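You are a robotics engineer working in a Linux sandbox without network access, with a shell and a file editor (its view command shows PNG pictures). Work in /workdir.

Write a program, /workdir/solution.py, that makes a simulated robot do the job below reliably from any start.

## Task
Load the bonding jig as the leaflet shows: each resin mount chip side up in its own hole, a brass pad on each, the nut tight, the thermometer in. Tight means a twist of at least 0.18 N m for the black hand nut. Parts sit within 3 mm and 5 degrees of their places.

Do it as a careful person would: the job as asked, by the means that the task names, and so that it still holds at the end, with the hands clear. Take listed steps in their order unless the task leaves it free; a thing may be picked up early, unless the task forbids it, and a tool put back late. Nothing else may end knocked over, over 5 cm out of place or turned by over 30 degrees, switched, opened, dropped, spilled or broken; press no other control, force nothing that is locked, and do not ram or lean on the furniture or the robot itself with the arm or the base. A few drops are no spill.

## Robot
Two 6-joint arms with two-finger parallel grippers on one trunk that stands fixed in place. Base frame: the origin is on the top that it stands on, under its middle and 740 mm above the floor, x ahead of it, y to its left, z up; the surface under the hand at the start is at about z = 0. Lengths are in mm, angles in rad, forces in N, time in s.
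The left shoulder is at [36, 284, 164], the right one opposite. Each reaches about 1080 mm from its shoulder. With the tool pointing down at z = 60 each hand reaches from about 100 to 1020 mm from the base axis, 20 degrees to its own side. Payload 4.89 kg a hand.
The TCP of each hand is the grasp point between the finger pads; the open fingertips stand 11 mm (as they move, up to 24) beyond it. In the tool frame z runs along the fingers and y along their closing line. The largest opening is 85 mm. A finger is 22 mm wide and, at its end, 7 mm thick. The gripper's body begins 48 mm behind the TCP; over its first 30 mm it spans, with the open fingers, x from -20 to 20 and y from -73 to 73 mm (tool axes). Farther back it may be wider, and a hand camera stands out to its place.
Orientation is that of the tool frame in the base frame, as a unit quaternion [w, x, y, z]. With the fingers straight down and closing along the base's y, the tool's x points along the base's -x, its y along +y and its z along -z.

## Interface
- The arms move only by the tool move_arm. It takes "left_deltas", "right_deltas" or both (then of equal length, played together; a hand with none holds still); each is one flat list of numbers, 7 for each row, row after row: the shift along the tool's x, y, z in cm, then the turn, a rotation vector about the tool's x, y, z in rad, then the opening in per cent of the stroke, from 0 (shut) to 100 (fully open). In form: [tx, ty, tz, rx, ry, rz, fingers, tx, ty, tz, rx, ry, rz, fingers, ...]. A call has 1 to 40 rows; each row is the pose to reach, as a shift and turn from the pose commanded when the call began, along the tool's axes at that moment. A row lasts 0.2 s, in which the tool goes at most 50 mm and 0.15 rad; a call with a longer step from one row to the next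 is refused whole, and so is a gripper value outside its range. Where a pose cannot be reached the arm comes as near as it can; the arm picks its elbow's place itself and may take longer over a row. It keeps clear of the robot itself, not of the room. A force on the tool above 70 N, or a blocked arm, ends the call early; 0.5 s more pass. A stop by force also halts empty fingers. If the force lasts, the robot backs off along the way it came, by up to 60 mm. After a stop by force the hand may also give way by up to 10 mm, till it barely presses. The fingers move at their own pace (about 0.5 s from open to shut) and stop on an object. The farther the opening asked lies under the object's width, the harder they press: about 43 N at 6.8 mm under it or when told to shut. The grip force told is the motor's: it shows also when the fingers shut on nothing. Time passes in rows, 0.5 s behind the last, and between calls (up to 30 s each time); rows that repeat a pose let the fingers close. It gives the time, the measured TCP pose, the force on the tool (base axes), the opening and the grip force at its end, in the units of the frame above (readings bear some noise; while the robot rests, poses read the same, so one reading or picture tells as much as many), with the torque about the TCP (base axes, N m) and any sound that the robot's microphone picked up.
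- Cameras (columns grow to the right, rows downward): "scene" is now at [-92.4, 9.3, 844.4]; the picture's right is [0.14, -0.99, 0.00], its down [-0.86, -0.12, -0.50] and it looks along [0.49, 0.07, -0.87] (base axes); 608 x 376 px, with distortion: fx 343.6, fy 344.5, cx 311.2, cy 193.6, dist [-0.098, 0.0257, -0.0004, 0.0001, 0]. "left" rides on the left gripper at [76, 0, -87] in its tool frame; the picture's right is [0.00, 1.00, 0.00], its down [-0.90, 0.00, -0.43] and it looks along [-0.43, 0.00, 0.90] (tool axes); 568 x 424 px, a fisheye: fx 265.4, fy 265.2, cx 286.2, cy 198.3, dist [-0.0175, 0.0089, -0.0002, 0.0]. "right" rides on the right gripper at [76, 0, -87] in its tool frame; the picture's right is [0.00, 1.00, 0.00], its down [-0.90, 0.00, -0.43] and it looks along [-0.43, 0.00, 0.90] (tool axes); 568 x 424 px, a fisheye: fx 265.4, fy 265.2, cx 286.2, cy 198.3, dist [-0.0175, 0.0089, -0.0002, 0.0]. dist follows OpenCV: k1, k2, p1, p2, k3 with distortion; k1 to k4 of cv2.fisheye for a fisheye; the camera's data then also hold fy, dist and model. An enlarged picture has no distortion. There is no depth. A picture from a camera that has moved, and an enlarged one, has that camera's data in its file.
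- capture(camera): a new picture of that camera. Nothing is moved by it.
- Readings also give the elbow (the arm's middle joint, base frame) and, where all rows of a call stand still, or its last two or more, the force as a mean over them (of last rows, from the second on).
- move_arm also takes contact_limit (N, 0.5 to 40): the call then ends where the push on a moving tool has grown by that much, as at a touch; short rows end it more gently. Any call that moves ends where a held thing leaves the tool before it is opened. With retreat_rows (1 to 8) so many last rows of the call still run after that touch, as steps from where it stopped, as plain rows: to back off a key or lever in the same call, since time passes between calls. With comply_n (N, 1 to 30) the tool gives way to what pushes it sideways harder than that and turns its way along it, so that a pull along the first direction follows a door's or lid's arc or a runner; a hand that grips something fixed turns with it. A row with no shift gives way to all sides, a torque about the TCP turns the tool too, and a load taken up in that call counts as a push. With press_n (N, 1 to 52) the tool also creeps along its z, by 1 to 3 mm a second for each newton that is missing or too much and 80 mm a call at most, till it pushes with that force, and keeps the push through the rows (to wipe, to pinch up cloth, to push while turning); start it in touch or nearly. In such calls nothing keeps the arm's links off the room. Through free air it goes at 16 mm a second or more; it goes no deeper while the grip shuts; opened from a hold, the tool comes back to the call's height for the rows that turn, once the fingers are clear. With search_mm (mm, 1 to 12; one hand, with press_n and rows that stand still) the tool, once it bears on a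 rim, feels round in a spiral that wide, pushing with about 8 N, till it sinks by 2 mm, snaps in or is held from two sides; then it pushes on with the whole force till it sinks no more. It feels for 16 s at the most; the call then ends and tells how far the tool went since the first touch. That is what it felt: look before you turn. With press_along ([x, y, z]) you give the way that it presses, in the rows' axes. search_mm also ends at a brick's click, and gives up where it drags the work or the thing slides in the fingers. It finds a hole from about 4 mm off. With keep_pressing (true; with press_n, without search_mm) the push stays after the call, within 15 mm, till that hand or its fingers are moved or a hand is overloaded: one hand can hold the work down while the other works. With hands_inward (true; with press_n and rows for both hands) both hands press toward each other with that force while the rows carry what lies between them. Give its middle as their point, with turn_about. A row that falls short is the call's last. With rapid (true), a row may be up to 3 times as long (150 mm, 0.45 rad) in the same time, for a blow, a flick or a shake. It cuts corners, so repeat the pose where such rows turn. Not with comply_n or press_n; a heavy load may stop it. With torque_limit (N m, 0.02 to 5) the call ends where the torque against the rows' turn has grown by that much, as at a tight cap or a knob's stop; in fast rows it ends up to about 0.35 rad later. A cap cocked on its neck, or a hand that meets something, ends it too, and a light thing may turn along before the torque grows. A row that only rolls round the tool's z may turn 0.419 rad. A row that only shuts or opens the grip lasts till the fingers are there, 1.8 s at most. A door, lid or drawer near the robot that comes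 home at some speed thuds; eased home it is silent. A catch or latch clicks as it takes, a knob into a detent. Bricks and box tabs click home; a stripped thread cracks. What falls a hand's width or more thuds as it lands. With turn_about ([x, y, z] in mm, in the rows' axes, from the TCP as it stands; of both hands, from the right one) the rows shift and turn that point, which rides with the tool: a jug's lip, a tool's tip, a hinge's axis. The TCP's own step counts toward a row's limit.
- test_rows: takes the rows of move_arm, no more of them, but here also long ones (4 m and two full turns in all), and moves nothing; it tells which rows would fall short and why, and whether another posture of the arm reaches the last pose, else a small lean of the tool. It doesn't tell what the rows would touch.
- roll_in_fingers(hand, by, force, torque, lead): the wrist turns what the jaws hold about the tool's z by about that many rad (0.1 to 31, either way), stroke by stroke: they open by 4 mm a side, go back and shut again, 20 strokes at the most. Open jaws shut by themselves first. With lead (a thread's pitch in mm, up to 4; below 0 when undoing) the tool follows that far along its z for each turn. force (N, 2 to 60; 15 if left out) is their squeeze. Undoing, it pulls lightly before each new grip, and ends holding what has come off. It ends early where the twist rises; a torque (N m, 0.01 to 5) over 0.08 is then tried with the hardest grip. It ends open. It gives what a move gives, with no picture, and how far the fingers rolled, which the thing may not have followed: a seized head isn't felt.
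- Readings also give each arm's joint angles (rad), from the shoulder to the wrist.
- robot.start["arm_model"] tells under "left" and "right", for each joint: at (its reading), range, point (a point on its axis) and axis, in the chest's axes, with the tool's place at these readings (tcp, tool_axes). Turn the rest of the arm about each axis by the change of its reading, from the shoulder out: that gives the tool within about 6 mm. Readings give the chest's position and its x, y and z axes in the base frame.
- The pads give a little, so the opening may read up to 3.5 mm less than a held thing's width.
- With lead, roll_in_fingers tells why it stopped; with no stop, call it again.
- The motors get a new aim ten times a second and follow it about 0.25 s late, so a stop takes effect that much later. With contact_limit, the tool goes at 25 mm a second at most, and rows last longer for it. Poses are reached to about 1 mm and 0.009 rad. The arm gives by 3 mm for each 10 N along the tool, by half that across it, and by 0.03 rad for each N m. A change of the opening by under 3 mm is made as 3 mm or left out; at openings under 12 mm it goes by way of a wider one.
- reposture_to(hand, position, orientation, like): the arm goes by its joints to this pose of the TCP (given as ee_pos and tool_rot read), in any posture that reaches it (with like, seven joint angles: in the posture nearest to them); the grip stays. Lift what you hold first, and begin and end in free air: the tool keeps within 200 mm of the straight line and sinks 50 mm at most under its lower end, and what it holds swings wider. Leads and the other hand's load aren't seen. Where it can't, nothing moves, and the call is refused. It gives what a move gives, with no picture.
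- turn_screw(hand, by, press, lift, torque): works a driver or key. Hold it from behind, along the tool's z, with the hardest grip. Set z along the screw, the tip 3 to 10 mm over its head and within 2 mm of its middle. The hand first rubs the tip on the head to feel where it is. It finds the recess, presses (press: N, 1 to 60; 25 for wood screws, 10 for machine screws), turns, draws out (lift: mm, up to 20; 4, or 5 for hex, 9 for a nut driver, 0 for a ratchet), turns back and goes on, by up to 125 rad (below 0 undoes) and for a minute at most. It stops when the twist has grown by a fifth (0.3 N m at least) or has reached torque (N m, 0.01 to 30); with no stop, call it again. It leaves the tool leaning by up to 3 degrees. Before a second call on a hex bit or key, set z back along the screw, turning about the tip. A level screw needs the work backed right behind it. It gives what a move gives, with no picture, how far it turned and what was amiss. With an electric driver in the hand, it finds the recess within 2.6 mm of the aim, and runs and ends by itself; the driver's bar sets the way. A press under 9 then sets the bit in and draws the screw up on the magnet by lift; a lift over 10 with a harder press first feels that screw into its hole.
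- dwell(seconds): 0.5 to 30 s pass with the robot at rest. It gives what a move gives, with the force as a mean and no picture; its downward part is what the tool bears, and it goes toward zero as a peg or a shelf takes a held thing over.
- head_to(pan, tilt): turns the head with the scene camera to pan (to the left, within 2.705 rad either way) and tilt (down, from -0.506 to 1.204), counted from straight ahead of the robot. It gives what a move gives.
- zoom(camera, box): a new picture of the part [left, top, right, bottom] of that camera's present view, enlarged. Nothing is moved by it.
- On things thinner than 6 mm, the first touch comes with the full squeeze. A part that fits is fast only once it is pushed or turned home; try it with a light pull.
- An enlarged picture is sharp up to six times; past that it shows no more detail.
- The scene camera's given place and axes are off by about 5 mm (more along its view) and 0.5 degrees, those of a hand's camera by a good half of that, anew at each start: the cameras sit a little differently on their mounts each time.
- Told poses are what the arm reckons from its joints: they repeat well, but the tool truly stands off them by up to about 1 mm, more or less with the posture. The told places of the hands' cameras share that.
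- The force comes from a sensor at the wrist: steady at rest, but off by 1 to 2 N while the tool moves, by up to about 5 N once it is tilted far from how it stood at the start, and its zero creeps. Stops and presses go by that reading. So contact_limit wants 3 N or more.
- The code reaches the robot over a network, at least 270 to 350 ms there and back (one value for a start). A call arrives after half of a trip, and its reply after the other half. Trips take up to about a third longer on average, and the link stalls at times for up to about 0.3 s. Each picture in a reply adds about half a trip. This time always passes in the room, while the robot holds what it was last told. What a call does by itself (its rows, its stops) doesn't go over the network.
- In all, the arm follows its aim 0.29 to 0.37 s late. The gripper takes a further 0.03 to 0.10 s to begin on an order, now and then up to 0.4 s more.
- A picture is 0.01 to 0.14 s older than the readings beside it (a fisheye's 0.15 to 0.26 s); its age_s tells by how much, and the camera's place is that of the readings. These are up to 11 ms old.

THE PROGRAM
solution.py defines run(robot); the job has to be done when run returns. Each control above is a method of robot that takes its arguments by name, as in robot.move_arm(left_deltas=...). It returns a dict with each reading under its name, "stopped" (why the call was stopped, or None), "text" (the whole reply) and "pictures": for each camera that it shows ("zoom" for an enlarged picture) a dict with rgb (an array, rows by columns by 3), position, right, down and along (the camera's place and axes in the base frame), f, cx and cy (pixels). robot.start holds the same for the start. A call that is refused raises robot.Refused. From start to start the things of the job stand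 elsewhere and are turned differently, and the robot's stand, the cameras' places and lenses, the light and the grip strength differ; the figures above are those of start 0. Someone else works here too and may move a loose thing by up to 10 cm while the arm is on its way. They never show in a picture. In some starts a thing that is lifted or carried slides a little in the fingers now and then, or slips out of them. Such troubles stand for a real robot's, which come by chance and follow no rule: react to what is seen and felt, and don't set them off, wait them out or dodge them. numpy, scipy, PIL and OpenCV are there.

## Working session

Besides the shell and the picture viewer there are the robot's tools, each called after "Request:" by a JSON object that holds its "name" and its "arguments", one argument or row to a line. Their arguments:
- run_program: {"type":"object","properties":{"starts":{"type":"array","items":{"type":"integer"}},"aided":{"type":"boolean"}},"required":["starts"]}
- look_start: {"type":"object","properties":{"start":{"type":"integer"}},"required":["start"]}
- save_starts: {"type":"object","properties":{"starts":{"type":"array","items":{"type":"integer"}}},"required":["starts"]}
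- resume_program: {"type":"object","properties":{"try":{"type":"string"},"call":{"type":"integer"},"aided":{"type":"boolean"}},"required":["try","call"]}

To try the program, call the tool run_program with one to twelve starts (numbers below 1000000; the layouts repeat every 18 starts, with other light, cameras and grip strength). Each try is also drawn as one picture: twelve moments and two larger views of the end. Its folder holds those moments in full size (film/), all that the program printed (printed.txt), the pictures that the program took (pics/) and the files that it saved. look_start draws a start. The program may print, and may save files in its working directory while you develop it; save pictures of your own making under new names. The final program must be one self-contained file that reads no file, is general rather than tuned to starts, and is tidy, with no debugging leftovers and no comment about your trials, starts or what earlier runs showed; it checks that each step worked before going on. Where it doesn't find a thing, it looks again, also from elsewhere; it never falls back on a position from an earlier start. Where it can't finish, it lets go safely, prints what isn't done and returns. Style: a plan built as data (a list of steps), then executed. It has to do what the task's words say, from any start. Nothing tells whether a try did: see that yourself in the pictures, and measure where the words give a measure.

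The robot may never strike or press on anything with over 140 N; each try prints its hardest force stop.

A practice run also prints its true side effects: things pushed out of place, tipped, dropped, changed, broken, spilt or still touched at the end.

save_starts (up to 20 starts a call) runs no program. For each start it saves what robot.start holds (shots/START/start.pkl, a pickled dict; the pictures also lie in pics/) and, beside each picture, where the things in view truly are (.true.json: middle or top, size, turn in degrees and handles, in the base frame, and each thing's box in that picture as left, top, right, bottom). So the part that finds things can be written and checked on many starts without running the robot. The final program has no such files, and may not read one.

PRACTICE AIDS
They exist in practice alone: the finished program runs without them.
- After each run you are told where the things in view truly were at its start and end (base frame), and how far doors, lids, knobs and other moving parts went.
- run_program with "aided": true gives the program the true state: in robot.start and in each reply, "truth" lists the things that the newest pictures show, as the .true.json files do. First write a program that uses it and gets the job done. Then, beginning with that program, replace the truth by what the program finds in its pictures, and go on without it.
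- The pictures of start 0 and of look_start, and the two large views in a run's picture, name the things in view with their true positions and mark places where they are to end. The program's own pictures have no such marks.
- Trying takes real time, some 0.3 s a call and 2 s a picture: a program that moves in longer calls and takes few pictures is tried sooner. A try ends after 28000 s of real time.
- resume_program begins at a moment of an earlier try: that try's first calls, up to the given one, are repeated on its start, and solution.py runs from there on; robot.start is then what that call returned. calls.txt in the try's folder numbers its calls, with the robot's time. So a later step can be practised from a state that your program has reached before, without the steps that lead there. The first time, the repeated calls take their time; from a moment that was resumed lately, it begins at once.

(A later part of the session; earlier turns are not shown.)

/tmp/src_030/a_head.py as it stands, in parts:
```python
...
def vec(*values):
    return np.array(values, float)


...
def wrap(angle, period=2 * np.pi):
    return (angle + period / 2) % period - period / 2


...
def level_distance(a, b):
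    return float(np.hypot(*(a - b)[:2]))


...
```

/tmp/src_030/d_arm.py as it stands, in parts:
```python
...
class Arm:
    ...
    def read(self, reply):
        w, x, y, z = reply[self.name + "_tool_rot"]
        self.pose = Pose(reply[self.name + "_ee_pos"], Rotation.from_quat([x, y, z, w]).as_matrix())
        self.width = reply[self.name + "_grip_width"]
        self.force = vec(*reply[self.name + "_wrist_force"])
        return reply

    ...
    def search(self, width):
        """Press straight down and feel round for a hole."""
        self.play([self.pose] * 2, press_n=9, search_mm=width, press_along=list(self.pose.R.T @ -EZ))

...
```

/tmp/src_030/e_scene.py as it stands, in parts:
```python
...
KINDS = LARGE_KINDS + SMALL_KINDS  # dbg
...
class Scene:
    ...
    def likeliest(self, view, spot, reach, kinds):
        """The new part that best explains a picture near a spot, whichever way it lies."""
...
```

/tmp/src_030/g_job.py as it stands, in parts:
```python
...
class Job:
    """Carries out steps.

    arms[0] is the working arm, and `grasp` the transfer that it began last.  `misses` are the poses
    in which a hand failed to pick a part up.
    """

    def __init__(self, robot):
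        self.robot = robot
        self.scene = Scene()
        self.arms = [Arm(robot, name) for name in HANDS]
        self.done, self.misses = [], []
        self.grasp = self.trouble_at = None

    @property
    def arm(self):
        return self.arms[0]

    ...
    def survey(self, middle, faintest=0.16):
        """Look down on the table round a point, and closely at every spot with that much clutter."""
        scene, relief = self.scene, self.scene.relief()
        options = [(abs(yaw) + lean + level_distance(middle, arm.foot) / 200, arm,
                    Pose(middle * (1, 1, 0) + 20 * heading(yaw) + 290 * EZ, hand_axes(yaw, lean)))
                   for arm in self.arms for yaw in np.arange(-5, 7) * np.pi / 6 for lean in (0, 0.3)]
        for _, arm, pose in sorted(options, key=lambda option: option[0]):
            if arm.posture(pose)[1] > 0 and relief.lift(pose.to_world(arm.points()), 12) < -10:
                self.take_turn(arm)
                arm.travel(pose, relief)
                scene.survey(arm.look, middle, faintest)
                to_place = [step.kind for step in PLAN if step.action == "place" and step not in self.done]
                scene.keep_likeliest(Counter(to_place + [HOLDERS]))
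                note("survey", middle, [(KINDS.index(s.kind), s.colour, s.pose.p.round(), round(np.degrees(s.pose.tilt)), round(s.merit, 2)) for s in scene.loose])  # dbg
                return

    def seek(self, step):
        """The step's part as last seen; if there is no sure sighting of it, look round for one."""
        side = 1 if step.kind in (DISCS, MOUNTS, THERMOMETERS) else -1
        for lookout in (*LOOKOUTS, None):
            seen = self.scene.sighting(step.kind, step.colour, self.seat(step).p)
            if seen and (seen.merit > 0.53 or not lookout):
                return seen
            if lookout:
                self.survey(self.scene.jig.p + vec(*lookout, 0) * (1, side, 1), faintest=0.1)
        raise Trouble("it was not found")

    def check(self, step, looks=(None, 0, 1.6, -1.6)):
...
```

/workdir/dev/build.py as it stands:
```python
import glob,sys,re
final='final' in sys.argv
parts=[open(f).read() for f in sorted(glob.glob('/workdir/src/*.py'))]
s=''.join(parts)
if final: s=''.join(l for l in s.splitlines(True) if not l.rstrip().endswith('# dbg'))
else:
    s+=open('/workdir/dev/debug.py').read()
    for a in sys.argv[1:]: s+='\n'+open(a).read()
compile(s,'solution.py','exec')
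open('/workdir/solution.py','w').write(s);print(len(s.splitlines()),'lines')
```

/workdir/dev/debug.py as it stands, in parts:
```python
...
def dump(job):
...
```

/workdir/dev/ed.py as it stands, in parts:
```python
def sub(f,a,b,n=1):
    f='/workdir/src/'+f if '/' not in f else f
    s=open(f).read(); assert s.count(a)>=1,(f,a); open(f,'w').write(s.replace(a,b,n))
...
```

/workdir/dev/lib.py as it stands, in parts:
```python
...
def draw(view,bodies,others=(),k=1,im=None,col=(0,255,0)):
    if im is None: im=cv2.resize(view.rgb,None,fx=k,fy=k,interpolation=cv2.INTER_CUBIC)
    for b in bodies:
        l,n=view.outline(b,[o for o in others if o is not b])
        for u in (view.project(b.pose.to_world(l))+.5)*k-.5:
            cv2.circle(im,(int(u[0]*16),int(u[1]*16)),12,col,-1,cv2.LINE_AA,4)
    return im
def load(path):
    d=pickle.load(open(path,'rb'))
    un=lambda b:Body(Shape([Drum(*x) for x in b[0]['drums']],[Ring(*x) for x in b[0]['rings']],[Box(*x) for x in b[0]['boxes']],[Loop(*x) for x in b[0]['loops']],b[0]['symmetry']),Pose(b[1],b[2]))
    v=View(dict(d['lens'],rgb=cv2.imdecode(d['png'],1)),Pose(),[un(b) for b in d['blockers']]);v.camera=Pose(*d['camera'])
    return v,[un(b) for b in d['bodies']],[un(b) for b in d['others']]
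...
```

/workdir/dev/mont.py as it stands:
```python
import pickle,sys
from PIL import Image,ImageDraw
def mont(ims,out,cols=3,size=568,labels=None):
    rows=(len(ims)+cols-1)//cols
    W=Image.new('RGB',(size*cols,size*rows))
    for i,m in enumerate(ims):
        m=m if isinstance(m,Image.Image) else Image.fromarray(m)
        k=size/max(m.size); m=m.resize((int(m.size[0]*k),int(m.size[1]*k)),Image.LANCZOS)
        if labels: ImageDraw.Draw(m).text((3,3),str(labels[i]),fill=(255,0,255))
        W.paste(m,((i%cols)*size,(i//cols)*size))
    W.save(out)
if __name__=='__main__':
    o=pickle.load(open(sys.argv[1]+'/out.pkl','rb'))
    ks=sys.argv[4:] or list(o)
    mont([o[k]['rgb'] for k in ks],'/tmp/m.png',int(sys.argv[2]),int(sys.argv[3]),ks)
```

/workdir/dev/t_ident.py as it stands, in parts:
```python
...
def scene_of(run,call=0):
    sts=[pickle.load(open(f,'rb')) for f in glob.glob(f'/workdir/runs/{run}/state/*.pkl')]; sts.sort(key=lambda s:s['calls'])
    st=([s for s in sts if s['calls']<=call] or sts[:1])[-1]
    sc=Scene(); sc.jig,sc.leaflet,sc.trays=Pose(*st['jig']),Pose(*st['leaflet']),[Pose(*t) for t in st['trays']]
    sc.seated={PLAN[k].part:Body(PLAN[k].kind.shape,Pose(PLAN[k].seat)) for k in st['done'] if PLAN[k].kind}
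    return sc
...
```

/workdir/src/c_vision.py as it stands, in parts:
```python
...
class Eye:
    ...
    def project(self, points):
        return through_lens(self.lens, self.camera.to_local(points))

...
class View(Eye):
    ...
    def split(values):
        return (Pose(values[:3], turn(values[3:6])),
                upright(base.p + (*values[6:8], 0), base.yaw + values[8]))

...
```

View /tmp/m.png

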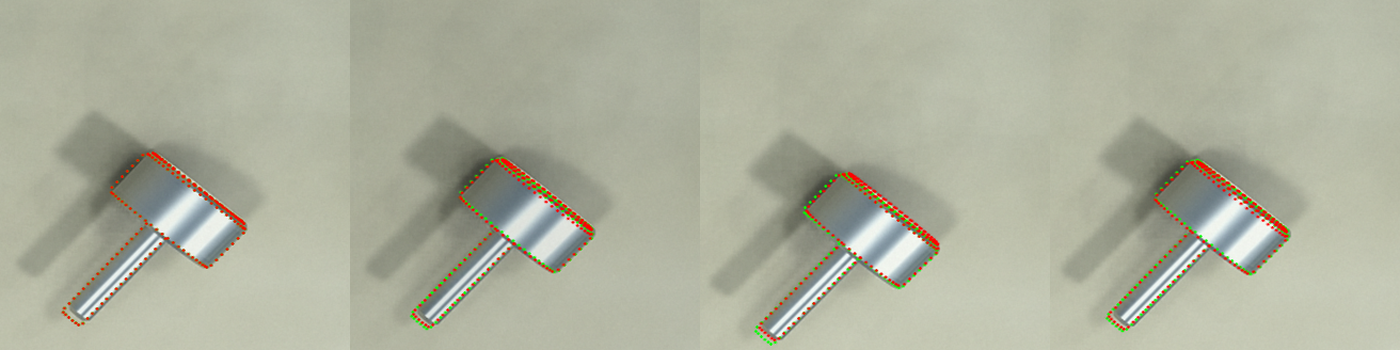

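```bash
cd /workdir; for r in 030_start8 030_start5; do n=$(grep -n "did not get hold" runs/$r/log.txt | head -1 | cut -d: -f1); echo $r; sed -n "$((n-9)),$((n+140))p" runs/$r/log.txt | grep -E "examine|grip|TROUBLE|transfer|SOUND|STOPPED" | grep -v ' pic ' | head -8 | cut -c1-170; done; n=$(grep -n "met something" runs/029_start8/log.txt | head -1 | cut -d: -f1); echo 029; sed -n "$((n-9)),$((n+200))p" runs/029_start8/log.txt | grep -E "examine|grip|TROUBLE|transfer|SOUND|STOPPED" | grep -v ' pic ' | head -16 | cut -c1-190
```

```text
030_start8
 285  582.8  894 transfer left cost 1.244 hold 0 30 lean 0.400 0.400 tilt 0.000 0.000 [341,72,21]
 289  593.7  902 grip 0.000 [0.04,-0.17,-0.33] [0.50,-0.90,1.80]
 289  593.7  902 TROUBLE the fingers did not get hold of it [240.80,367.90,40.10]
 310  604.1  968 transfer left cost 1.507 hold 0 30 lean 0.400 0.400 tilt 0.000 0.000 [341,72,21]
 312  643.1  975 examine [226.22,448.64,8.00] [-0.34,-0.24,-0.00] 0.000 0.701 red
 313  643.1  976 transfer left cost 1.375 hold 0 30 lean 0.400 0.400 tilt 0.000 0.000 [341,72,21]
 317  651.3  982 grip 29.600 [0.71,0.35,-0.03] [0.10,-0.80,2]
 327  670.0 1013 transfer left cost 0.457 hold 0 14 lean 0.000 0.000 tilt 0.000 0.000 [298,96,38]
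030_start5
 159  353.8  584 transfer left cost 1.011 hold 0 30 lean 0.200 0.200 tilt 0.000 0.000 [248,45,21]
 161  360.8  589 examine [232.05,275.12,8.00] [-0.24,-0.70,-0.00] 0.000 0.858 orange
 163  360.8  591 transfer left cost 0.936 hold 0 30 lean 0.200 0.200 tilt 0.000 0.000 [248,45,21]
 167  369.6  597 grip 0.000 [0.24,-0.01,-0.62] [0.10,-0.50,-0.20]
 167  369.6  597 TROUBLE the fingers did not get hold of it [233.80,276,39.10]
 193  380.2  680 transfer left cost 0.782 hold 0 30 lean 0.000 0.000 tilt 0.000 0.000 [248,45,21]
 195  424.0  685 examine [266.13,236.98,8.00] [0.15,-0.94,0.00] 0.000 0.910 orange
 196  424.0  686 transfer left cost 0.694 hold 0 30 lean 0.000 0.000 tilt 0.000 0.000 [248,45,21]
029
 294  593.4  871 transfer left cost 1.209 hold 0 30 lean 0.200 0.200 tilt 0.000 0.000 [340,72,21]
 296  599.0  876 examine [237.27,370.16,8.00] [-0.34,1.09,-0.00] 0.000 0.786 red
 297  599.0  877 transfer left cost 1.204 hold 0 30 lean 0.200 0.200 tilt 0.000 0.000 [340,72,21]
 300  605.5  882 TROUBLE the fingers met something [238.60,368.50,42.80]
 324  616.4  951 transfer left cost 1.370 hold 0 30 lean 0.400 0.400 tilt 0.000 0.000 [340,72,21]
 326  657.5  957 examine [236.94,370.32,8.00] [-0.54,-0.21,-0.00] 0.000 0.761 red
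 327  657.5  958 transfer left cost 1.227 hold 0 30 lean 0.200 0.200 tilt 0.000 0.000 [340,72,21]
 330  664.6  963 TROUBLE the fingers met something [238.10,369.60,43.30]
 352  675.5 1037 transfer left cost 1.311 hold 0 30 lean 0.400 0.400 tilt 0.000 0.000 [340,72,21]
 354  720.3 1044 examine [237.17,370.45,8.00] [-0.04,-0.09,-0.00] 0.000 0.778 red
 359  720.3 1048 transfer left cost 1.243 hold 0 30 lean 0.400 0.400 tilt 0.000 0.000 [340,72,21]
 363  730.7 1055 grip 29.600 [0.14,-0.20,0.17] [0.50,-0.60,3.10]
```

```bash
cd /workdir; cat > /tmp/e.py <<'EOF'
import sys; sys.path.insert(0,'/workdir/dev')
from ed import *
sub('g_job.py','''        options = [(abs(yaw) + lean + level_distance(middle, arm.foot) / 200, arm,
''','''        options = [(abs(wrap(yaw - self.facing)) + lean + level_distance(middle, arm.foot) / 200, arm,
''')
sub('g_job.py','''                self.survey(self.scene.jig.p + vec(*lookout, 0) * (1, side, 1), faintest=0.1)
''','''                self.survey(self.scene.jig.p + vec(*lookout, 0) * (1, side, 1), faintest=0.1)
        self.facing += 2.4
''')
sub('g_job.py','''    in which a hand failed to pick a part up.
''','''    in which a hand failed to pick a part up.  Surveys look toward `facing`, which turns after a vain search.
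''')
sub('g_job.py','''        self.grasp = self.trouble_at = None
''','''        self.grasp = self.trouble_at = None
        self.facing = 0.0
''')
EOF
python /tmp/e.py; cat > dev/d031.py <<'EOF'
MODE=lambda job: "slip"
SLIPS={n:(0.15,1) for n in ["blue mount","green mount","black mount","red mount","pad on the blue mount","pad on the orange mount","pad on the yellow mount","pad on the red mount","hand nut","thermometer"]}
BACK=[]
LAST=99
EOF
rm -rf /tmp/src_031; cp -r src /tmp/src_031; python dev/build.py dev/x_drop.py dev/d031.py
```

```text
2086 lines
```

Request:
{"name": "run_program", "arguments": {
  "starts": [1,13,14,3]
}}

```text
start 1: the program ran to its end; ended at 3887 s after 1489 calls; force stops 0; side effects: none; picture: runs/031_start1/film.png
truly, at the start (base frame, mm): bonding jig base middle [290.0, -30.0, 58.0], turned -90.0 degrees; white locating disc middle [351.0, 282.0, 21.0], turned -167.0 degrees; red resin mount middle [187.0, 220.0, 18.0], turned -90.0 degrees; black resin mount middle [231.0, 319.0, 18.0], turned 86.0 degrees; yellow resin mount middle [187.0, 145.0, 18.0], turned -90.0 degrees; green resin mount middle [250.0, 145.0, 18.0], turned -90.0 degrees; orange resin mount middle [232.0, 236.0, 18.0], turned 89.0 degrees; blue resin mount middle [187.0, 295.0, 18.0], turned -90.0 degrees; brass pressure pad middle [254.0, -205.0, 23.0], turned -90.0 degrees; brass pressure pad middle [254.0, -280.0, 23.0], turned -90.0 degrees; brass pressure pad middle [254.0, -355.0, 23.0], turned -90.0 degrees; brass pressure pad middle [186.0, -205.0, 23.0], turned -90.0 degrees; brass pressure pad middle [193.0, -260.0, 23.0], turned 5.0 degrees; brass pressure pad middle [168.0, -361.0, 23.0], turned -7.0 degrees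; pressure plate middle [365.0, -218.0, 19.0], turned -90.0 degrees; red buffer sleeve middle [449.0, -424.0, 8.0], turned 74.0 degrees
truly, at the end (base frame, mm): bonding jig base middle [290.0, -30.0, 58.0], turned -90.0 degrees; white locating disc middle [289.0, -31.0, 34.0], turned -90.0 degrees; red resin mount middle [290.0, -79.0, 31.0], turned 81.0 degrees; black resin mount middle [331.0, -55.0, 31.0], turned 91.0 degrees; yellow resin mount middle [331.0, -7.0, 31.0], turned -89.0 degrees; green resin mount middle [289.0, 17.0, 31.0], turned -48.0 degrees; orange resin mount middle [248.0, -7.0, 31.0], turned 28.0 degrees; blue resin mount middle [248.0, -55.0, 31.0], turned 42.0 degrees; brass pressure pad middle [249.0, -54.0, 52.0], turned -93.0 degrees; brass pressure pad middle [290.0, -79.0, 52.0], turned -31.0 degrees; brass pressure pad middle [331.0, -8.0, 52.0], turned -88.0 degrees; brass pressure pad middle [248.0, -7.0, 52.0], turned -93.0 degrees; brass pressure pad middle [290.0, 18.0, 52.0], turned 4.0 degrees; brass pressure pad middle [332.0, -55.0, 52.0], turned -9.0 degrees; pressure plate middle [289.0, -30.0, 61.0], turned -91.0 degrees; red buffer sleeve middle [289.0, -31.0, 80.0], turned 87.0 degrees
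While trying to place the blue mount: let go on purpose
While trying to place the green mount: let go on purpose
While trying to place the black mount: let go on purpose
While trying to place the red mount: let go on purpose
While trying to place the pad on the blue mount: let go on purpose
While trying to place the pad on the orange mount: let go on purpose
While trying to place the pad on the yellow mount: let go on purpose
While trying to place the pad on the red mount: it was not found
While trying to place the pad on the red mount: let go on purpose
While trying to place the hand nut: let go on purpose
While trying to place the thermometer: let go on purpose
left: []

start 13: the program ran to its end; ended at 4254 s after 1707 calls; force stops 0; side effects: none; picture: runs/031_start13/film.png
truly, at the start (base frame, mm): bonding jig base middle [340.0, 20.0, 58.0], turned -90.0 degrees; white locating disc middle [405.0, 305.0, 21.0], turned -90.0 degrees; red resin mount middle [237.0, 270.0, 18.0], turned -90.0 degrees; black resin mount middle [300.0, 345.0, 18.0], turned -90.0 degrees; yellow resin mount middle [237.0, 195.0, 18.0], turned -90.0 degrees; green resin mount middle [300.0, 195.0, 18.0], turned -90.0 degrees; orange resin mount middle [293.0, 278.0, 18.0], turned -85.0 degrees; blue resin mount middle [237.0, 345.0, 18.0], turned -90.0 degrees; brass pressure pad middle [311.0, -172.0, 23.0], turned -90.0 degrees; brass pressure pad middle [311.0, -247.0, 23.0], turned -90.0 degrees; brass pressure pad middle [311.0, -322.0, 23.0], turned -90.0 degrees; brass pressure pad middle [243.0, -172.0, 23.0], turned -90.0 degrees; brass pressure pad middle [243.0, -247.0, 23.0], turned -90.0 degrees; brass pressure pad middle [241.0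, -307.0, 23.0], turned 13.0 degrees; pressure plate middle [422.0, -185.0, 19.0], turned -90.0 degrees; red buffer sleeve middle [361.0, -366.0, 16.0], turned 39.0 degrees
truly, at the end (base frame, mm): bonding jig base middle [339.0, 20.0, 58.0], turned -90.0 degrees; white locating disc middle [339.0, 19.0, 34.0], turned -90.0 degrees; red resin mount middle [339.0, -29.0, 31.0], turned -77.0 degrees; black resin mount middle [380.0, -5.0, 31.0], turned -91.0 degrees; yellow resin mount middle [381.0, 43.0, 31.0], turned -91.0 degrees; green resin mount middle [340.0, 67.0, 31.0], turned -54.0 degrees; orange resin mount middle [298.0, 43.0, 31.0], turned -91.0 degrees; blue resin mount middle [297.0, -5.0, 31.0], turned -127.0 degrees; brass pressure pad middle [297.0, -5.0, 52.0], turned -89.0 degrees; brass pressure pad middle [339.0, 67.0, 52.0], turned -60.0 degrees; brass pressure pad middle [339.0, -29.0, 52.0], turned 156.0 degrees; brass pressure pad middle [298.0, 43.0, 52.0], turned -109.0 degrees; brass pressure pad middle [380.0, -5.0, 52.0], turned -106.0 degrees; brass pressure pad middle [381.0, 42.0, 52.0], turned 13.0 degrees; pressure plate middle [339.0, 20.0, 61.0], turned -91.0 degrees; red buffer sleeve middle [340.0, 19.0, 80.0], turned 38.0 degrees
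While trying to place the blue mount: let go on purpose
While trying to place the green mount: let go on purpose
While trying to place the black mount: let go on purpose
While trying to place the red mount: let go on purpose
While trying to place the red mount: it was not found
While trying to place the red mount: it was not found
While trying to place the red mount: it was not found
While trying to place the pad on the blue mount: let go on purpose
While trying to place the pad on the orange mount: let go on purpose
While trying to place the pad on the yellow mount: let go on purpose
While trying to place the pad on the red mount: let go on purpose
While trying to place the hand nut: let go on purpose
While trying to place the thermometer: let go on purpose
left: []

start 14: the program ran to its end; ended at 1386 s after 642 calls; force stops 0; side effects: none; picture: runs/031_start14/film.png
truly, at the start (base frame, mm): bonding jig base middle [340.0, 120.0, 58.0], turned -90.0 degrees; white locating disc middle [405.0, 405.0, 21.0], turned -90.0 degrees; yellow resin mount middle [237.0, 295.0, 18.0], turned -90.0 degrees; green resin mount middle [300.0, 295.0, 18.0], turned -90.0 degrees; orange resin mount middle [300.0, 370.0, 18.0], turned -90.0 degrees; brass pressure pad middle [304.0, -55.0, 23.0], turned -90.0 degrees; brass pressure pad middle [304.0, -130.0, 23.0], turned -90.0 degrees; brass pressure pad middle [304.0, -205.0, 23.0], turned -90.0 degrees; brass pressure pad middle [236.0, -55.0, 23.0], turned -90.0 degrees; brass pressure pad middle [221.0, -135.0, 23.0], turned 129.0 degrees; brass pressure pad middle [232.0, -235.0, 23.0], turned -144.0 degrees; pressure plate middle [415.0, -68.0, 19.0], turned -90.0 degrees; red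 buffer sleeve middle [386.0, -163.0, 16.0], turned -99.0 degrees; thick washer middle [465.0, -246.0, 11.0], turned -17.0 degrees; dial thermometer middle [405.0, 280.0, 30.0], turned -90.0 degrees; black hand nut middle [363.0, -232.0, 16.0], turned 17.0 degrees
truly, at the end (base frame, mm): bonding jig base middle [340.0, 120.0, 58.0], turned -90.0 degrees; white locating disc middle [341.0, 120.0, 34.0], turned -90.0 degrees; red resin mount middle [341.0, 72.0, 31.0], turned -51.0 degrees; black resin mount middle [382.0, 96.0, 31.0], turned 62.0 degrees; yellow resin mount middle [382.0, 144.0, 31.0], turned -62.0 degrees; green resin mount middle [341.0, 168.0, 31.0], turned -139.0 degrees; orange resin mount middle [298.0, 143.0, 31.0], turned -151.0 degrees; blue resin mount middle [299.0, 96.0, 31.0], turned -25.0 degrees; brass pressure pad middle [299.0, 95.0, 53.0], turned -94.0 degrees; brass pressure pad middle [350.0, 380.0, 23.0], turned -93.0 degrees; brass pressure pad middle [304.0, -205.0, 23.0], turned -90.0 degrees; brass pressure pad middle [319.0, 147.0, 46.0], turned 164.0 degrees; brass pressure pad middle [221.0, -135.0, 23.0], turned 129.0 degrees; brass pressure pad middle [232.0, -235.0, 23.0], turned -144.0 degrees; pressure plate middle [415.0, -68.0, 19.0], turned -90.0 degrees; red buffer sleeve middle [386.0, -163.0, 16.0], turned -99.0 degrees
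While trying to place the blue mount: let go on purpose
While trying to place the green mount: let go on purpose
While trying to place the black mount: let go on purpose
While trying to place the red mount: let go on purpose
While trying to place the pad on the blue mount: let go on purpose
While trying to place the pad on the orange mount: let go on purpose
left: ['place the pad on the orange mount', 'place the pad on the green mount', 'place the pad on the yellow mount', 'place the pad on the black mount', 'place the pad on the red mount', 'place the pressure plate', 'place the buffer sleeve', 'place the washer', 'place the hand nut', 'tighten the hand nut', 'place the thermometer']

start 3: the program ran to its end; ended at 3296 s after 1291 calls; force stops 0; side effects: none; picture: runs/031_start3/film.png
truly, at the start (base frame, mm): bonding jig base middle [340.0, 70.0, 58.0], turned -90.0 degrees; white locating disc middle [414.0, 379.0, 21.0], turned -13.0 degrees; red resin mount middle [237.0, 320.0, 18.0], turned -90.0 degrees; black resin mount middle [294.0, 434.0, 18.0], turned 7.0 degrees; yellow resin mount middle [237.0, 245.0, 18.0], turned -90.0 degrees; green resin mount middle [210.0, 385.0, 18.0], turned -162.0 degrees; orange resin mount middle [286.0, 334.0, 18.0], turned -112.0 degrees; blue resin mount middle [214.0, 445.0, 20.0], turned 75.0 degrees; brass pressure pad middle [304.0, -105.0, 23.0], turned -90.0 degrees; brass pressure pad middle [304.0, -180.0, 23.0], turned -90.0 degrees; brass pressure pad middle [304.0, -236.0, 23.0], turned -118.0 degrees; brass pressure pad middle [236.0, -105.0, 23.0], turned -90.0 degrees; brass pressure pad middle [226.0, -193.0, 23.0], turned 5.0 degrees; brass pressure pad middle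 [236.0, -255.0, 23.0], turned -90.0 degrees; pressure plate middle [415.0, -118.0, 19.0], turned -90.0 degrees; red buffer sleeve middle [344.0, -298.0, 16.0], turned 171.0 degrees
truly, at the end (base frame, mm): bonding jig base middle [339.0, 70.0, 58.0], turned -90.0 degrees; white locating disc middle [340.0, 70.0, 34.0], turned -91.0 degrees; red resin mount middle [340.0, 22.0, 31.0], turned 133.0 degrees; black resin mount middle [381.0, 45.0, 31.0], turned -56.0 degrees; yellow resin mount middle [382.0, 93.0, 31.0], turned -91.0 degrees; green resin mount middle [341.0, 118.0, 31.0], turned -11.0 degrees; orange resin mount middle [298.0, 94.0, 31.0], turned -178.0 degrees; blue resin mount middle [298.0, 46.0, 31.0], turned 77.0 degrees; brass pressure pad middle [298.0, 45.0, 52.0], turned -94.0 degrees; brass pressure pad middle [340.0, 118.0, 52.0], turned 30.0 degrees; brass pressure pad middle [381.0, 46.0, 52.0], turned -118.0 degrees; brass pressure pad middle [299.0, 94.0, 52.0], turned 2.0 degrees; brass pressure pad middle [382.0, 94.0, 52.0], turned 8.0 degrees; brass pressure pad middle [339.0, 22.0, 52.0], turned -75.0 degrees; pressure plate middle [339.0, 69.0, 61.0], turned -90.0 degrees; red buffer sleeve middle [339.0, 69.0, 80.0], turned 169.0 degrees
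While trying to place the blue mount: let go on purpose
While trying to place the green mount: let go on purpose
While trying to place the black mount: let go on purpose
While trying to place the red mount: let go on purpose
While trying to place the pad on the blue mount: let go on purpose
While trying to place the pad on the orange mount: let go on purpose
While trying to place the pad on the orange mount: the right arm did not arrive (None)
While trying to place the pad on the orange mount: it did not go into its seat
While trying to place the pad on the yellow mount: let go on purpose
While trying to place the pad on the red mount: let go on purpose
While trying to place the hand nut: let go on purpose
While trying to place the thermometer: let go on purpose
While trying to place the thermometer: it was not found
While trying to place the thermometer: it was not found
left: []
```

```bash
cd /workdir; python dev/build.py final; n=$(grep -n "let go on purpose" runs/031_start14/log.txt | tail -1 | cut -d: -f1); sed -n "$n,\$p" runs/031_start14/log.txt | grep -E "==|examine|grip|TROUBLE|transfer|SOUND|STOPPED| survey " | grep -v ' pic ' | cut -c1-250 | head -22
```

```text
1877 lines
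 504 1096.5 1586 TROUBLE let go on purpose [340.20,185.30,169.70]
 504 1096.5 1586 == place the pad on the orange mount
 531 1105.3 1753 survey [340.20,185.30,0] ((3 brass [305,-205,8] 0 0.860) (3 brass [305,-130,8] 0 0.770) (3 brass [222,-135,8] 0 0.630) (3 brass [320,141,60] 132 0.580) (3 brass [233,-235,8] 0 0.570) (1 pale [416,-68,8] 0 0.790) (4 red [387,-163,8] 0
 532 1105.3 1757 transfer left cost 0.562 hold 0 14 lean 0.000 0.000 tilt 0.000 0.000 [351,380,8]
 534 1192.2 1762 examine [304.24,-129.64,8] [-0.47,0.55,-0.00] 0.000 0.866 brass
 535 1192.2 1765 transfer left cost 0.560 hold 0 14 lean 0.000 0.000 tilt 0.000 0.000 [351,380,8]
 539 1201.1 1771 grip 14.000 [-0.04,0.14,-0.58] [-0.20,-0.10,0.40]
 543 1216.3 1786 == place the pad on the orange mount
 544 1216.3 1788 transfer left cost 0.065 hold 0 14 lean 0.000 0.000 tilt 0.000 0.000 [351,380,8]
 546 1218.9 1790 examine [351.98,379.92,8.00] [0.05,0.06,-0.00] 0.000 0.850 brass
 547 1218.9 1792 transfer left cost 0.065 hold 0 14 lean 0.000 0.000 tilt 0.000 0.000 [351,380,8]
 551 1227.7 1797 grip 14.000 [0.12,-0.02,-0.48] [0.20,-0.10,0.60]
 555 1236.4 1805 == place the pad on the orange mount
 556 1236.4 1807 transfer left cost 0.065 hold 0 14 lean 0.000 0.000 tilt 0.000 0.000 [351,380,8]
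 558 1239.2 1809 examine [351.13,380.26,8.00] [-0.04,0.26,-0.00] 0.000 0.853 brass
 559 1239.2 1811 transfer left cost 0.065 hold 0 14 lean 0.000 0.000 tilt 0.000 0.000 [351,380,8]
 563 1247.9 1816 grip 14.000 [0.27,-0.36,-0.58] [0.50,0.10,0.20]
 567 1256.6 1823 == place the pad on the orange mount
 568 1256.6 1825 transfer left cost 0.064 hold 0 14 lean 0.000 0.000 tilt 0.000 0.000 [351,380,8]
 570 1259.4 1827 examine [351.70,380.75,8] [0.13,0.05,0] 0.000 0.862 brass
 571 1259.4 1829 transfer left cost 0.065 hold 0 14 lean 0.000 0.000 tilt 0.000 0.000 [351,380,8]
 575 1268.1 1834 grip 14.000 [-0.30,-0.45,-0.88] [0.20,-0.20,0.30]
```

```bash
cd /workdir; for r in 1 13 3; do echo "## $r"; grep -E "TROUBLE|transfer|examine" runs/031_start$r/log.txt | grep -v ' pic ' | grep -B1 -A3 "not found" | grep -v "^--" | cut -c1-150; done; echo; grep -B8 -A1 -E "did not arrive|did not go into" runs/031_start3/log.txt | grep -v -E ' pic |chip' | cut -c1-170; grep -n "_identify" runs/031_start14/log.txt | tail -30 | awk '{print $NF}' | tr '\n' ' '
```

```text
## 1
 625 1464.2 2113 transfer right cost 3.173 hold 0 14 lean 0.700 0.700 tilt 0.000 0.000 [331,-54,38]
 835 1975.4 3039 TROUBLE it was not found [339.10,390.20,288.40]
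1004 2316.6 3798 transfer right cost 0.718 hold 0 14 lean 0.286 0.000 tilt 0.286 0.000 [290,-78,38]
1006 2460.1 3802 examine [339.15,31.40,35.20] [-1.20,-0.66,0.62] 17.511 0.368 brass
1032 2473.5 3978 transfer left cost 0.925 hold 0 14 lean 0.159 0.200 tilt 0.344 0.000 [290,-78,38]
## 13
 302  641.2  886 TROUBLE let go on purpose [332.40,18.30,161.70]
 539 1221.8 2061 TROUBLE it was not found [389,-399.50,291.70]
 793 1905.0 3177 TROUBLE it was not found [358.80,-382.50,289.40]
1036 2503.3 4240 TROUBLE it was not found [369,-420.20,290.30]
1159 2806.1 4810 transfer left cost 2.040 hold 1 30 lean 0.353 0.400 tilt 0.726 0.000 [301,210,8]
1161 2898.6 4814 examine [327.07,60.37,41.59] [-0.21,0.83,-0.01] 42.066 0.835 red
1162 2898.6 4820 transfer left cost 2.004 hold 1 30 lean 0.360 0.400 tilt 0.734 0.000 [301,210,8]
## 3
 855 2092.6 3531 TROUBLE let go on purpose [406.70,0.70,175.10]
1012 2521.7 4341 TROUBLE it was not found [391.50,-349.80,290.30]
1166 2962.0 5129 TROUBLE it was not found [351.90,-340.50,289]
1259 3173.7 5537 transfer left cost 12.226 hold 4.650 27.000 lean 0.487 0.000 tilt 1.604 1.190 [285,271,10]
1261 3227.7 5541 examine [429.47,47.53,40.32] [1.74,0.62,5.75] 91.438 0.576 pale
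1262 3227.7 5544 transfer left cost 9.657 hold 2.250 27.000 lean 0.342 0.184 tilt 1.596 1.190 [309,277,10]

 455  985.9 1424 transfer right cost 0.461 hold 0 14 lean 0.000 0.000 tilt 0.000 0.000 [298,94,38]
 459  993.9 1431 grip 14.000 [-0.15,-0.45,-0.08] [-0.10,-0.90,-0.80]
 461  999.4 1439 jig [339.47,69.23,-0.12] 0.001 [1.05,-0.30,0] 0.725 324
 461  999.4 1439 guide [0.22,-0.00,-0.00] 0.683 429
 462  999.4 1440 load [-0.49,-0.50,-0.22] [-0.32,0.54,0.01] 0.820 219 14.000
 463 1002.8 1446 TROUBLE the right arm did not arrive (None) [296.50,94.40,111.70]
 463 1002.8 1446 == place the pad on the orange mount
--
 521 1186.9 1856 jig [339.97,70.78,0.28] 0.003 [1.50,-0.08,0] 0.657 287
 521 1186.9 1856 guide [0.42,-0.16,0.00] 0.636 494
 522 1186.9 1857 load [0.68,-0.15,-0.66] [-0.11,0.33,-0.03] 0.760 245 14.000
 525 1193.3 1870 lowered True [-0.79,0.23,12.75] [-0.70,0.30,1.50] entry 2.692
 526 1200.8 1901    SEARCH None .367] | right_elbow: [63.9, -414.0, 588.9] | left joints allow a turn about the tool's z of: [3.491, -2.443] | the left tool went since th
 526 1200.8 1901 searched [-6.09,4.43,12.85] [-0.90,-2,8.10]
 526 1200.8 1901 TROUBLE it did not go into its seat [294.30,98.90,89.60]
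 526 1200.8 1901 == place the pad on the orange mount
dbg/224_identify dbg/225_identify dbg/226_identify dbg/227_identify dbg/228_identify dbg/229_identify dbg/230_identify dbg/231_identify dbg/232_identify dbg/233_identify dbg/242_identify dbg/243_identify dbg/244_identify dbg/245_identify dbg/246_identify dbg/247_identify dbg/248_identify dbg/249_identify dbg/250_identify dbg/251_identify dbg/252_identify dbg/253_identify dbg/254_identify dbg/255_identify dbg/256_identify dbg/257_identify dbg/258_identify dbg/259_identify dbg/260_identify dbg/261_identify 
```

```bash
cd /workdir; python - <<'EOF'
import glob,re,numpy as np
for run in sorted(glob.glob('/workdir/runs/0*')):
    try: L=open(run+'/log.txt').read().splitlines()
    except: continue
    jig=None;ex=None;g=None;step=''
    for l in L:
        w=l.split()
        if len(w)<4: continue
        if w[3]=='==': step=' '.join(w[6:])
        if w[3]=='jig': jig=np.array(eval(w[4]))
        if w[3]=='examine': ex=np.array(eval(w[4]))
        if w[3]=='grip': g=float(w[1])
        if 'slipped out' in l and 'TROUBLE' in l and '[' in l:
            p=np.array(eval(w[-1])); print(run[-11:],step[:16].ljust(16),'z %.0f'%p[2],'from pick %.0f'%np.hypot(*(p-ex)[:2]),'from jig %.0f'%np.hypot(*(p-jig)[:2]) if jig is not None else '','after %.1fs'%(float(w[1])-g))
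EOF
cat > /tmp/c17.py <<'EOF'
import sys; sys.path.insert(0,'/workdir/dev')
import lib
from lib import *
ims=[]
for run,a,c in (('031_start14',504,531),('031_start1',1004,1006),('031_start13',1159,1161),('031_start3',1259,1261)):
    L=[l for l in open(f'/workdir/runs/{run}/log.txt').read().splitlines() if a<=int(l.split()[0])<=c and ' pic ' in l]
    f=[l.split()[-1] for l in L if l.endswith('_jig' if run=='031_start14' else '_examine')][0]
    v,b,o=load(f'/workdir/runs/{run}/{f}.pkl'); ims.append(v.rgb[130:-130,130:-130] if run=='031_start14' else draw(v,b))
mont(ims,'/tmp/m.png',4,380,['14','1','13','3'])
EOF
python /tmp/c17.py
```

```text
/011_start0                  z 161 from pick 0  after 2.3s
/015_start9 blue mount       z 160 from pick 63 from jig 327 after 3.4s
/015_start9 pad on the green z 126 from pick 5 from jig 252 after 1.9s
017_start10 orange mount     z 160 from pick 225 from jig 83 after 4.7s
018_start24 green mount      z 145 from pick 25 from jig 153 after 2.4s
018_start24 pad on the red m z 111 from pick 37 from jig 338 after 2.4s
019_start30 pressure plate   z 113 from pick 2 from jig 203 after 2.0s
020_start23 washer           z 140 from pick 0 from jig 218 after 2.2s
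021_start26 buffer sleeve    z 158 from pick 136 from jig 197 after 4.0s
021_start43 pad on the green z 168 from pick 9 from jig 270 after 2.4s
021_start43 washer           z 69 from pick 9 from jig 378 after 1.4s
027_start28 pad on the green z 168 from pick 189 from jig 82 after 4.1s
027_start28 buffer sleeve    z 157 from pick 78 from jig 242 after 3.4s
028_start27 blue mount       z 163 from pick 394 from jig 49 after 6.8s
028_start41 pad on the red m z 149 from pick 136 from jig 205 after 3.6s
029_start32 pad on the yello z 103 from pick 11 from jig 271 after 1.8s
029_start32 pad on the red m z 59 from pick 135 from jig 190 after 3.5s
/030_start9 pad on the green z 167 from pick 63 from jig 194 after 3.0s
/030_start9 buffer sleeve    z 57 from pick 152 from jig 196 after 7.6s
/030_start9 washer           z 165 from pick 165 from jig 0 after 7.6s
```

View /tmp/m.png

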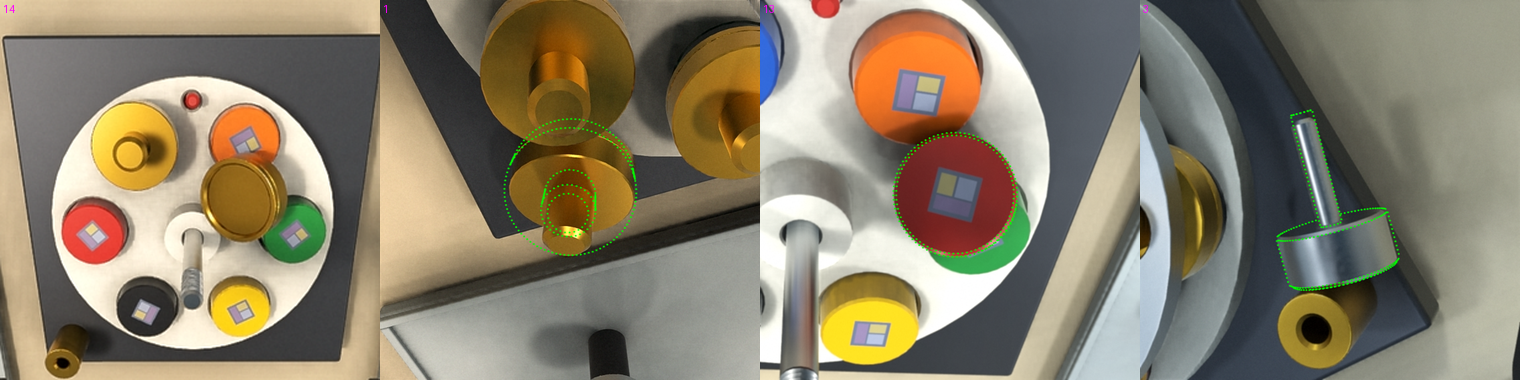

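```bash
cd /workdir; awk '$1>=425 && $1<=575' runs/031_start3/log.txt | grep -E "==|TROUBLE|SOUND|STOPPED| survey |confirm|lowered|transfer|examine" | grep -v ' pic ' | sed -E 's/\((1|4|5|6|7|8) [a-z]+ [^)]*\)//g' | cut -c1-235; cat > /tmp/c18.py <<'EOF'
import sys; sys.path.insert(0,'/workdir/dev')
from lib import *
run='031_start3'
L=[l for l in open(f'/workdir/runs/{run}/log.txt').read().splitlines() if 430<=int(l.split()[0])<=560 and l.endswith('_jig')]
ims=[load(f'/workdir/runs/{run}/{l.split()[-1]}.pkl')[0].rgb[120:-120,120:-120] for l in L]; print([l.split()[0] for l in L])
mont(ims[:4],'/tmp/m.png',4,330,[l.split()[0] for l in L])
EOF
python /tmp/c18.py
```

```text
 429  892.1 1249 confirm [0.22,0.22,1.26] 0.213 0.828 236
 450  895.6 1412 survey [338.70,126.70,0] ((3 brass [304,-236,8] 0 0.780) (3 brass [226,-193,8] 0 0.760) (3 brass [236,-255,8] 0 0.710) (3 brass [305,-179,8] 0 0.710)     )
 452  980.2 1418 transfer right cost 0.778 hold 0 14 lean 0.000 0.000 tilt 0.000 0.000 [298,94,38]
 454  985.9 1423 examine [303.45,-180.65,8.00] [-1.66,-1.58,0.00] 0.000 0.793 brass
 455  985.9 1424 transfer right cost 0.461 hold 0 14 lean 0.000 0.000 tilt 0.000 0.000 [298,94,38]
 463 1002.8 1446 TROUBLE the right arm did not arrive (None) [296.50,94.40,111.70]
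 463 1002.8 1446 == place the pad on the orange mount
 470 1023.7 1477 confirm [0.64,0.23,0.86] 0.456 0.810 238
 497 1036.1 1664 survey [296.50,94.40,0] ((3 brass [291,262,8] 0 0.860) (3 brass [304,-236,8] 0 0.780) (3 brass [226,-193,8] 0 0.760) (3 brass [236,-255,8] 0 0.710)     )
 498 1036.1 1668 transfer left cost 0.138 hold 0 14 lean 0.000 0.000 tilt 0.000 0.000 [298,93,38]
 500 1131.6 1671 examine [291.09,260.90,8.00] [-0.29,-0.73,0.00] 0.000 0.841 brass
 501 1131.6 1672 transfer left cost 0.138 hold 0 14 lean 0.000 0.000 tilt 0.000 0.000 [298,93,38]
 511 1149.6 1703 lowered True [-2.20,0.58,12.19] [-3.50,-0.20,0.50] entry 2.893
 518 1166.5 1766 lowered True [-0.70,0.09,12.77] [-1.60,1.20,1.50] entry 2.511
 525 1193.3 1870 lowered True [-0.79,0.23,12.75] [-0.70,0.30,1.50] entry 2.692
 526 1200.8 1901 TROUBLE it did not go into its seat [294.30,98.90,89.60]
 526 1200.8 1901 == place the pad on the orange mount
 533 1215.7 1929 confirm [0.35,-0.16,1.26] 0.238 0.899 237
 556 1219.0 2088 survey [294.30,98.90,0] ((3 brass [290,259,8] 0 0.860) (3 brass [304,-236,8] 0 0.780) (3 brass [226,-193,8] 0 0.760) (3 brass [317,95,39] 20 0.740) (3 brass [236,-255,8] 0 0.710)     )
 557 1219.0 2091 transfer left cost 0.894 hold 0 14 lean 0.393 0.200 tilt 0.340 0.000 [299,94,38]
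 559 1311.3 2096 examine [317.12,96.09,39.61] [-0.02,1.00,1.01] 19.441 0.807 brass
 560 1311.3 2097 transfer left cost 0.801 hold 0 14 lean 0.392 0.200 tilt 0.339 0.000 [299,94,38]
 570 1332.6 2123 lowered True [0.68,0.19,-0.08] [-1.10,0.90,1.30] entry 3.431
 573 1335.9 2128 confirm [0.92,1.00,-0.43] 0.761 0.887 303
 573 1335.9 2128 == place the pad on the green mount
 574 1335.9 2129 transfer left cost 0.184 hold 0 14 lean 0.000 0.000 tilt 0.000 0.000 [340,118,38]
['461', '469', '507', '514', '521', '532']
```

View /tmp/m.png

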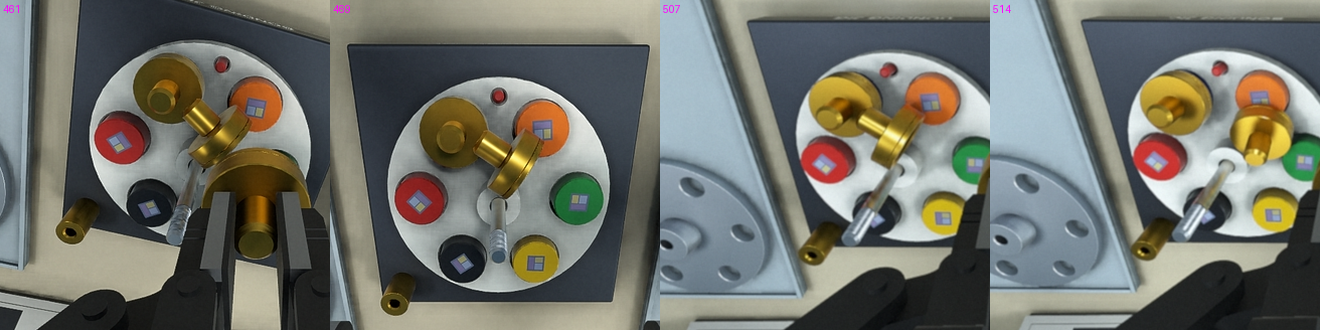

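```bash
cd /workdir; cat > /tmp/c19.py <<'EOF'
import sys,re; sys.path.insert(0,'/workdir/dev')
import lib
from lib import *
from t_ident import scene_of
cases=[]
for run,a,c,k,mid in (('031_start3',430,497,3,(312,79,50)),('031_start13',302,1159,2,(325,62,48)),('031_start1',700,1004,3,(342,36,42)),('031_start3',855,1259,7,(420,30,34)),('031_start14',504,531,3,(319,147,46))):
    L=[l for l in open(f'/workdir/runs/{run}/log.txt').read().splitlines() if a<=int(l.split()[0])<=c and ' chip ' not in l]
    out=[]; ns=0
    for i,l in enumerate(L):
        if l.endswith('_survey'): ns+=1; out.append('|')
        if ' spot ' in l and level_distance(np.array(eval(l.split()[4])),vec(*mid))<28:
            m=re.findall(r'\((\d) (\d+) ([\d.]+)\)',L[i+1]); out.append('%s/%s/%s'%(m[0][0],m[0][1],m[0][2][:4]) if m else '-')
            cases.append((run,int(l.split()[0]),f'/workdir/runs/{run}/{L[i+2].split()[-1]}.pkl',k,vec(*mid)))
    print(run,k,' '.join(out)[:600])
pickle.dump(cases,open('/tmp/onjig.pkl','wb')); print(len(cases))
EOF
python /tmp/c19.py
```

```text
031_start3 3 7/180/0.33 3/29/0.34 | 5/14/0.43 6/26/0.24 |
031_start13 2 2/16/0.50 | | | | | 2/14/0.47 2/17/0.48 | | | | | | | | | | 2/150/0.38 2/42/0.77 | | | | | | | | | | 5/12/0.35 2/152/0.34 2/180/0.35 | | | | | | | | | | |
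031_start1 3 | 3/7/0.40 | | | | | | | | | | 3/16/0.56 |
031_start3 7 7/90/0.50 | | | | | 7/89/0.51 | | | | | | | | | | 7/90/0.51 | | | 7/90/0.55 | | | | | | | 7/91/0.57 |
031_start14 3 3/133/0.60 4/87/0.36 |
21
```

```bash
cd /workdir; awk '$1>=302 && $1<=1159' runs/031_start13/log.txt | grep -v ' chip ' | grep -A6 -E "identify \(\(2 42 0.77" | cut -c1-150; awk '$1>=302 && $1<=1159' runs/031_start13/log.txt | grep " survey \[" | grep -oE "^ *[0-9]+|\(2 [a-z]+ [^)]*\)" | tr '\n' ' ' | cut -c1-700; cat > /tmp/c20.py <<'EOF'
import sys,re; sys.path.insert(0,'/workdir/dev')
import lib
from lib import *
from t_ident import scene_of
ims=[];labs=[]
for run,call,f,k,mid in pickle.load(open('/tmp/onjig.pkl','rb')):
    v,b,o=load(f); spot=pickle.load(open(f,'rb'))['more']['spot']; sc=scene_of(run,call)
    s=sc.likeliest(v,spot,30,[KINDS[k]])
    u=v.project(mid).astype(int).clip(150,418); im=draw(v,[s.body] if s else [])[u[1]-150:u[1]+150,u[0]-150:u[0]+150]
    ims.append(im); labs.append('%s %d %s'%(run[9:],call,'%.2f z%.0f'%(s.merit,spot[2]) if s else '-'))
mont(ims,'/tmp/m.png',7,230,labs)
EOF
python /tmp/c20.py
```

```text
 661 1598.4 2617    identify ((2 42 0.770) (2 152 0.410) (2 167 0.370) (8 11 0.340))
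 661 1598.4 2617       pic dbg/491_identify
 662 1598.4 2622    identify ((2 150 0.390) (2 171 0.320) (4 89 0.300) (4 90 0.280))
 662 1598.4 2622       pic dbg/492_identify
 662 1598.4 2622 spot [391.43,156.04,18] 0.203
 663 1598.4 2627    identify ((7 64 0.180) (7 180 0.170) (4 90 0.060) (3 73 0.050))
 663 1598.4 2627       pic dbg/493_identify
 325 (2 red [319,56,39] 16 0.500)  344  357  370  394  426  458  480  510  539  566  587  599  615  641  676  715  734  763  793  823  844  856  865  889  922  957  981 1005 1036 1055 1076 1088 1104 1126 1158 (2 red [327,60,42] 42 0.710) 
```

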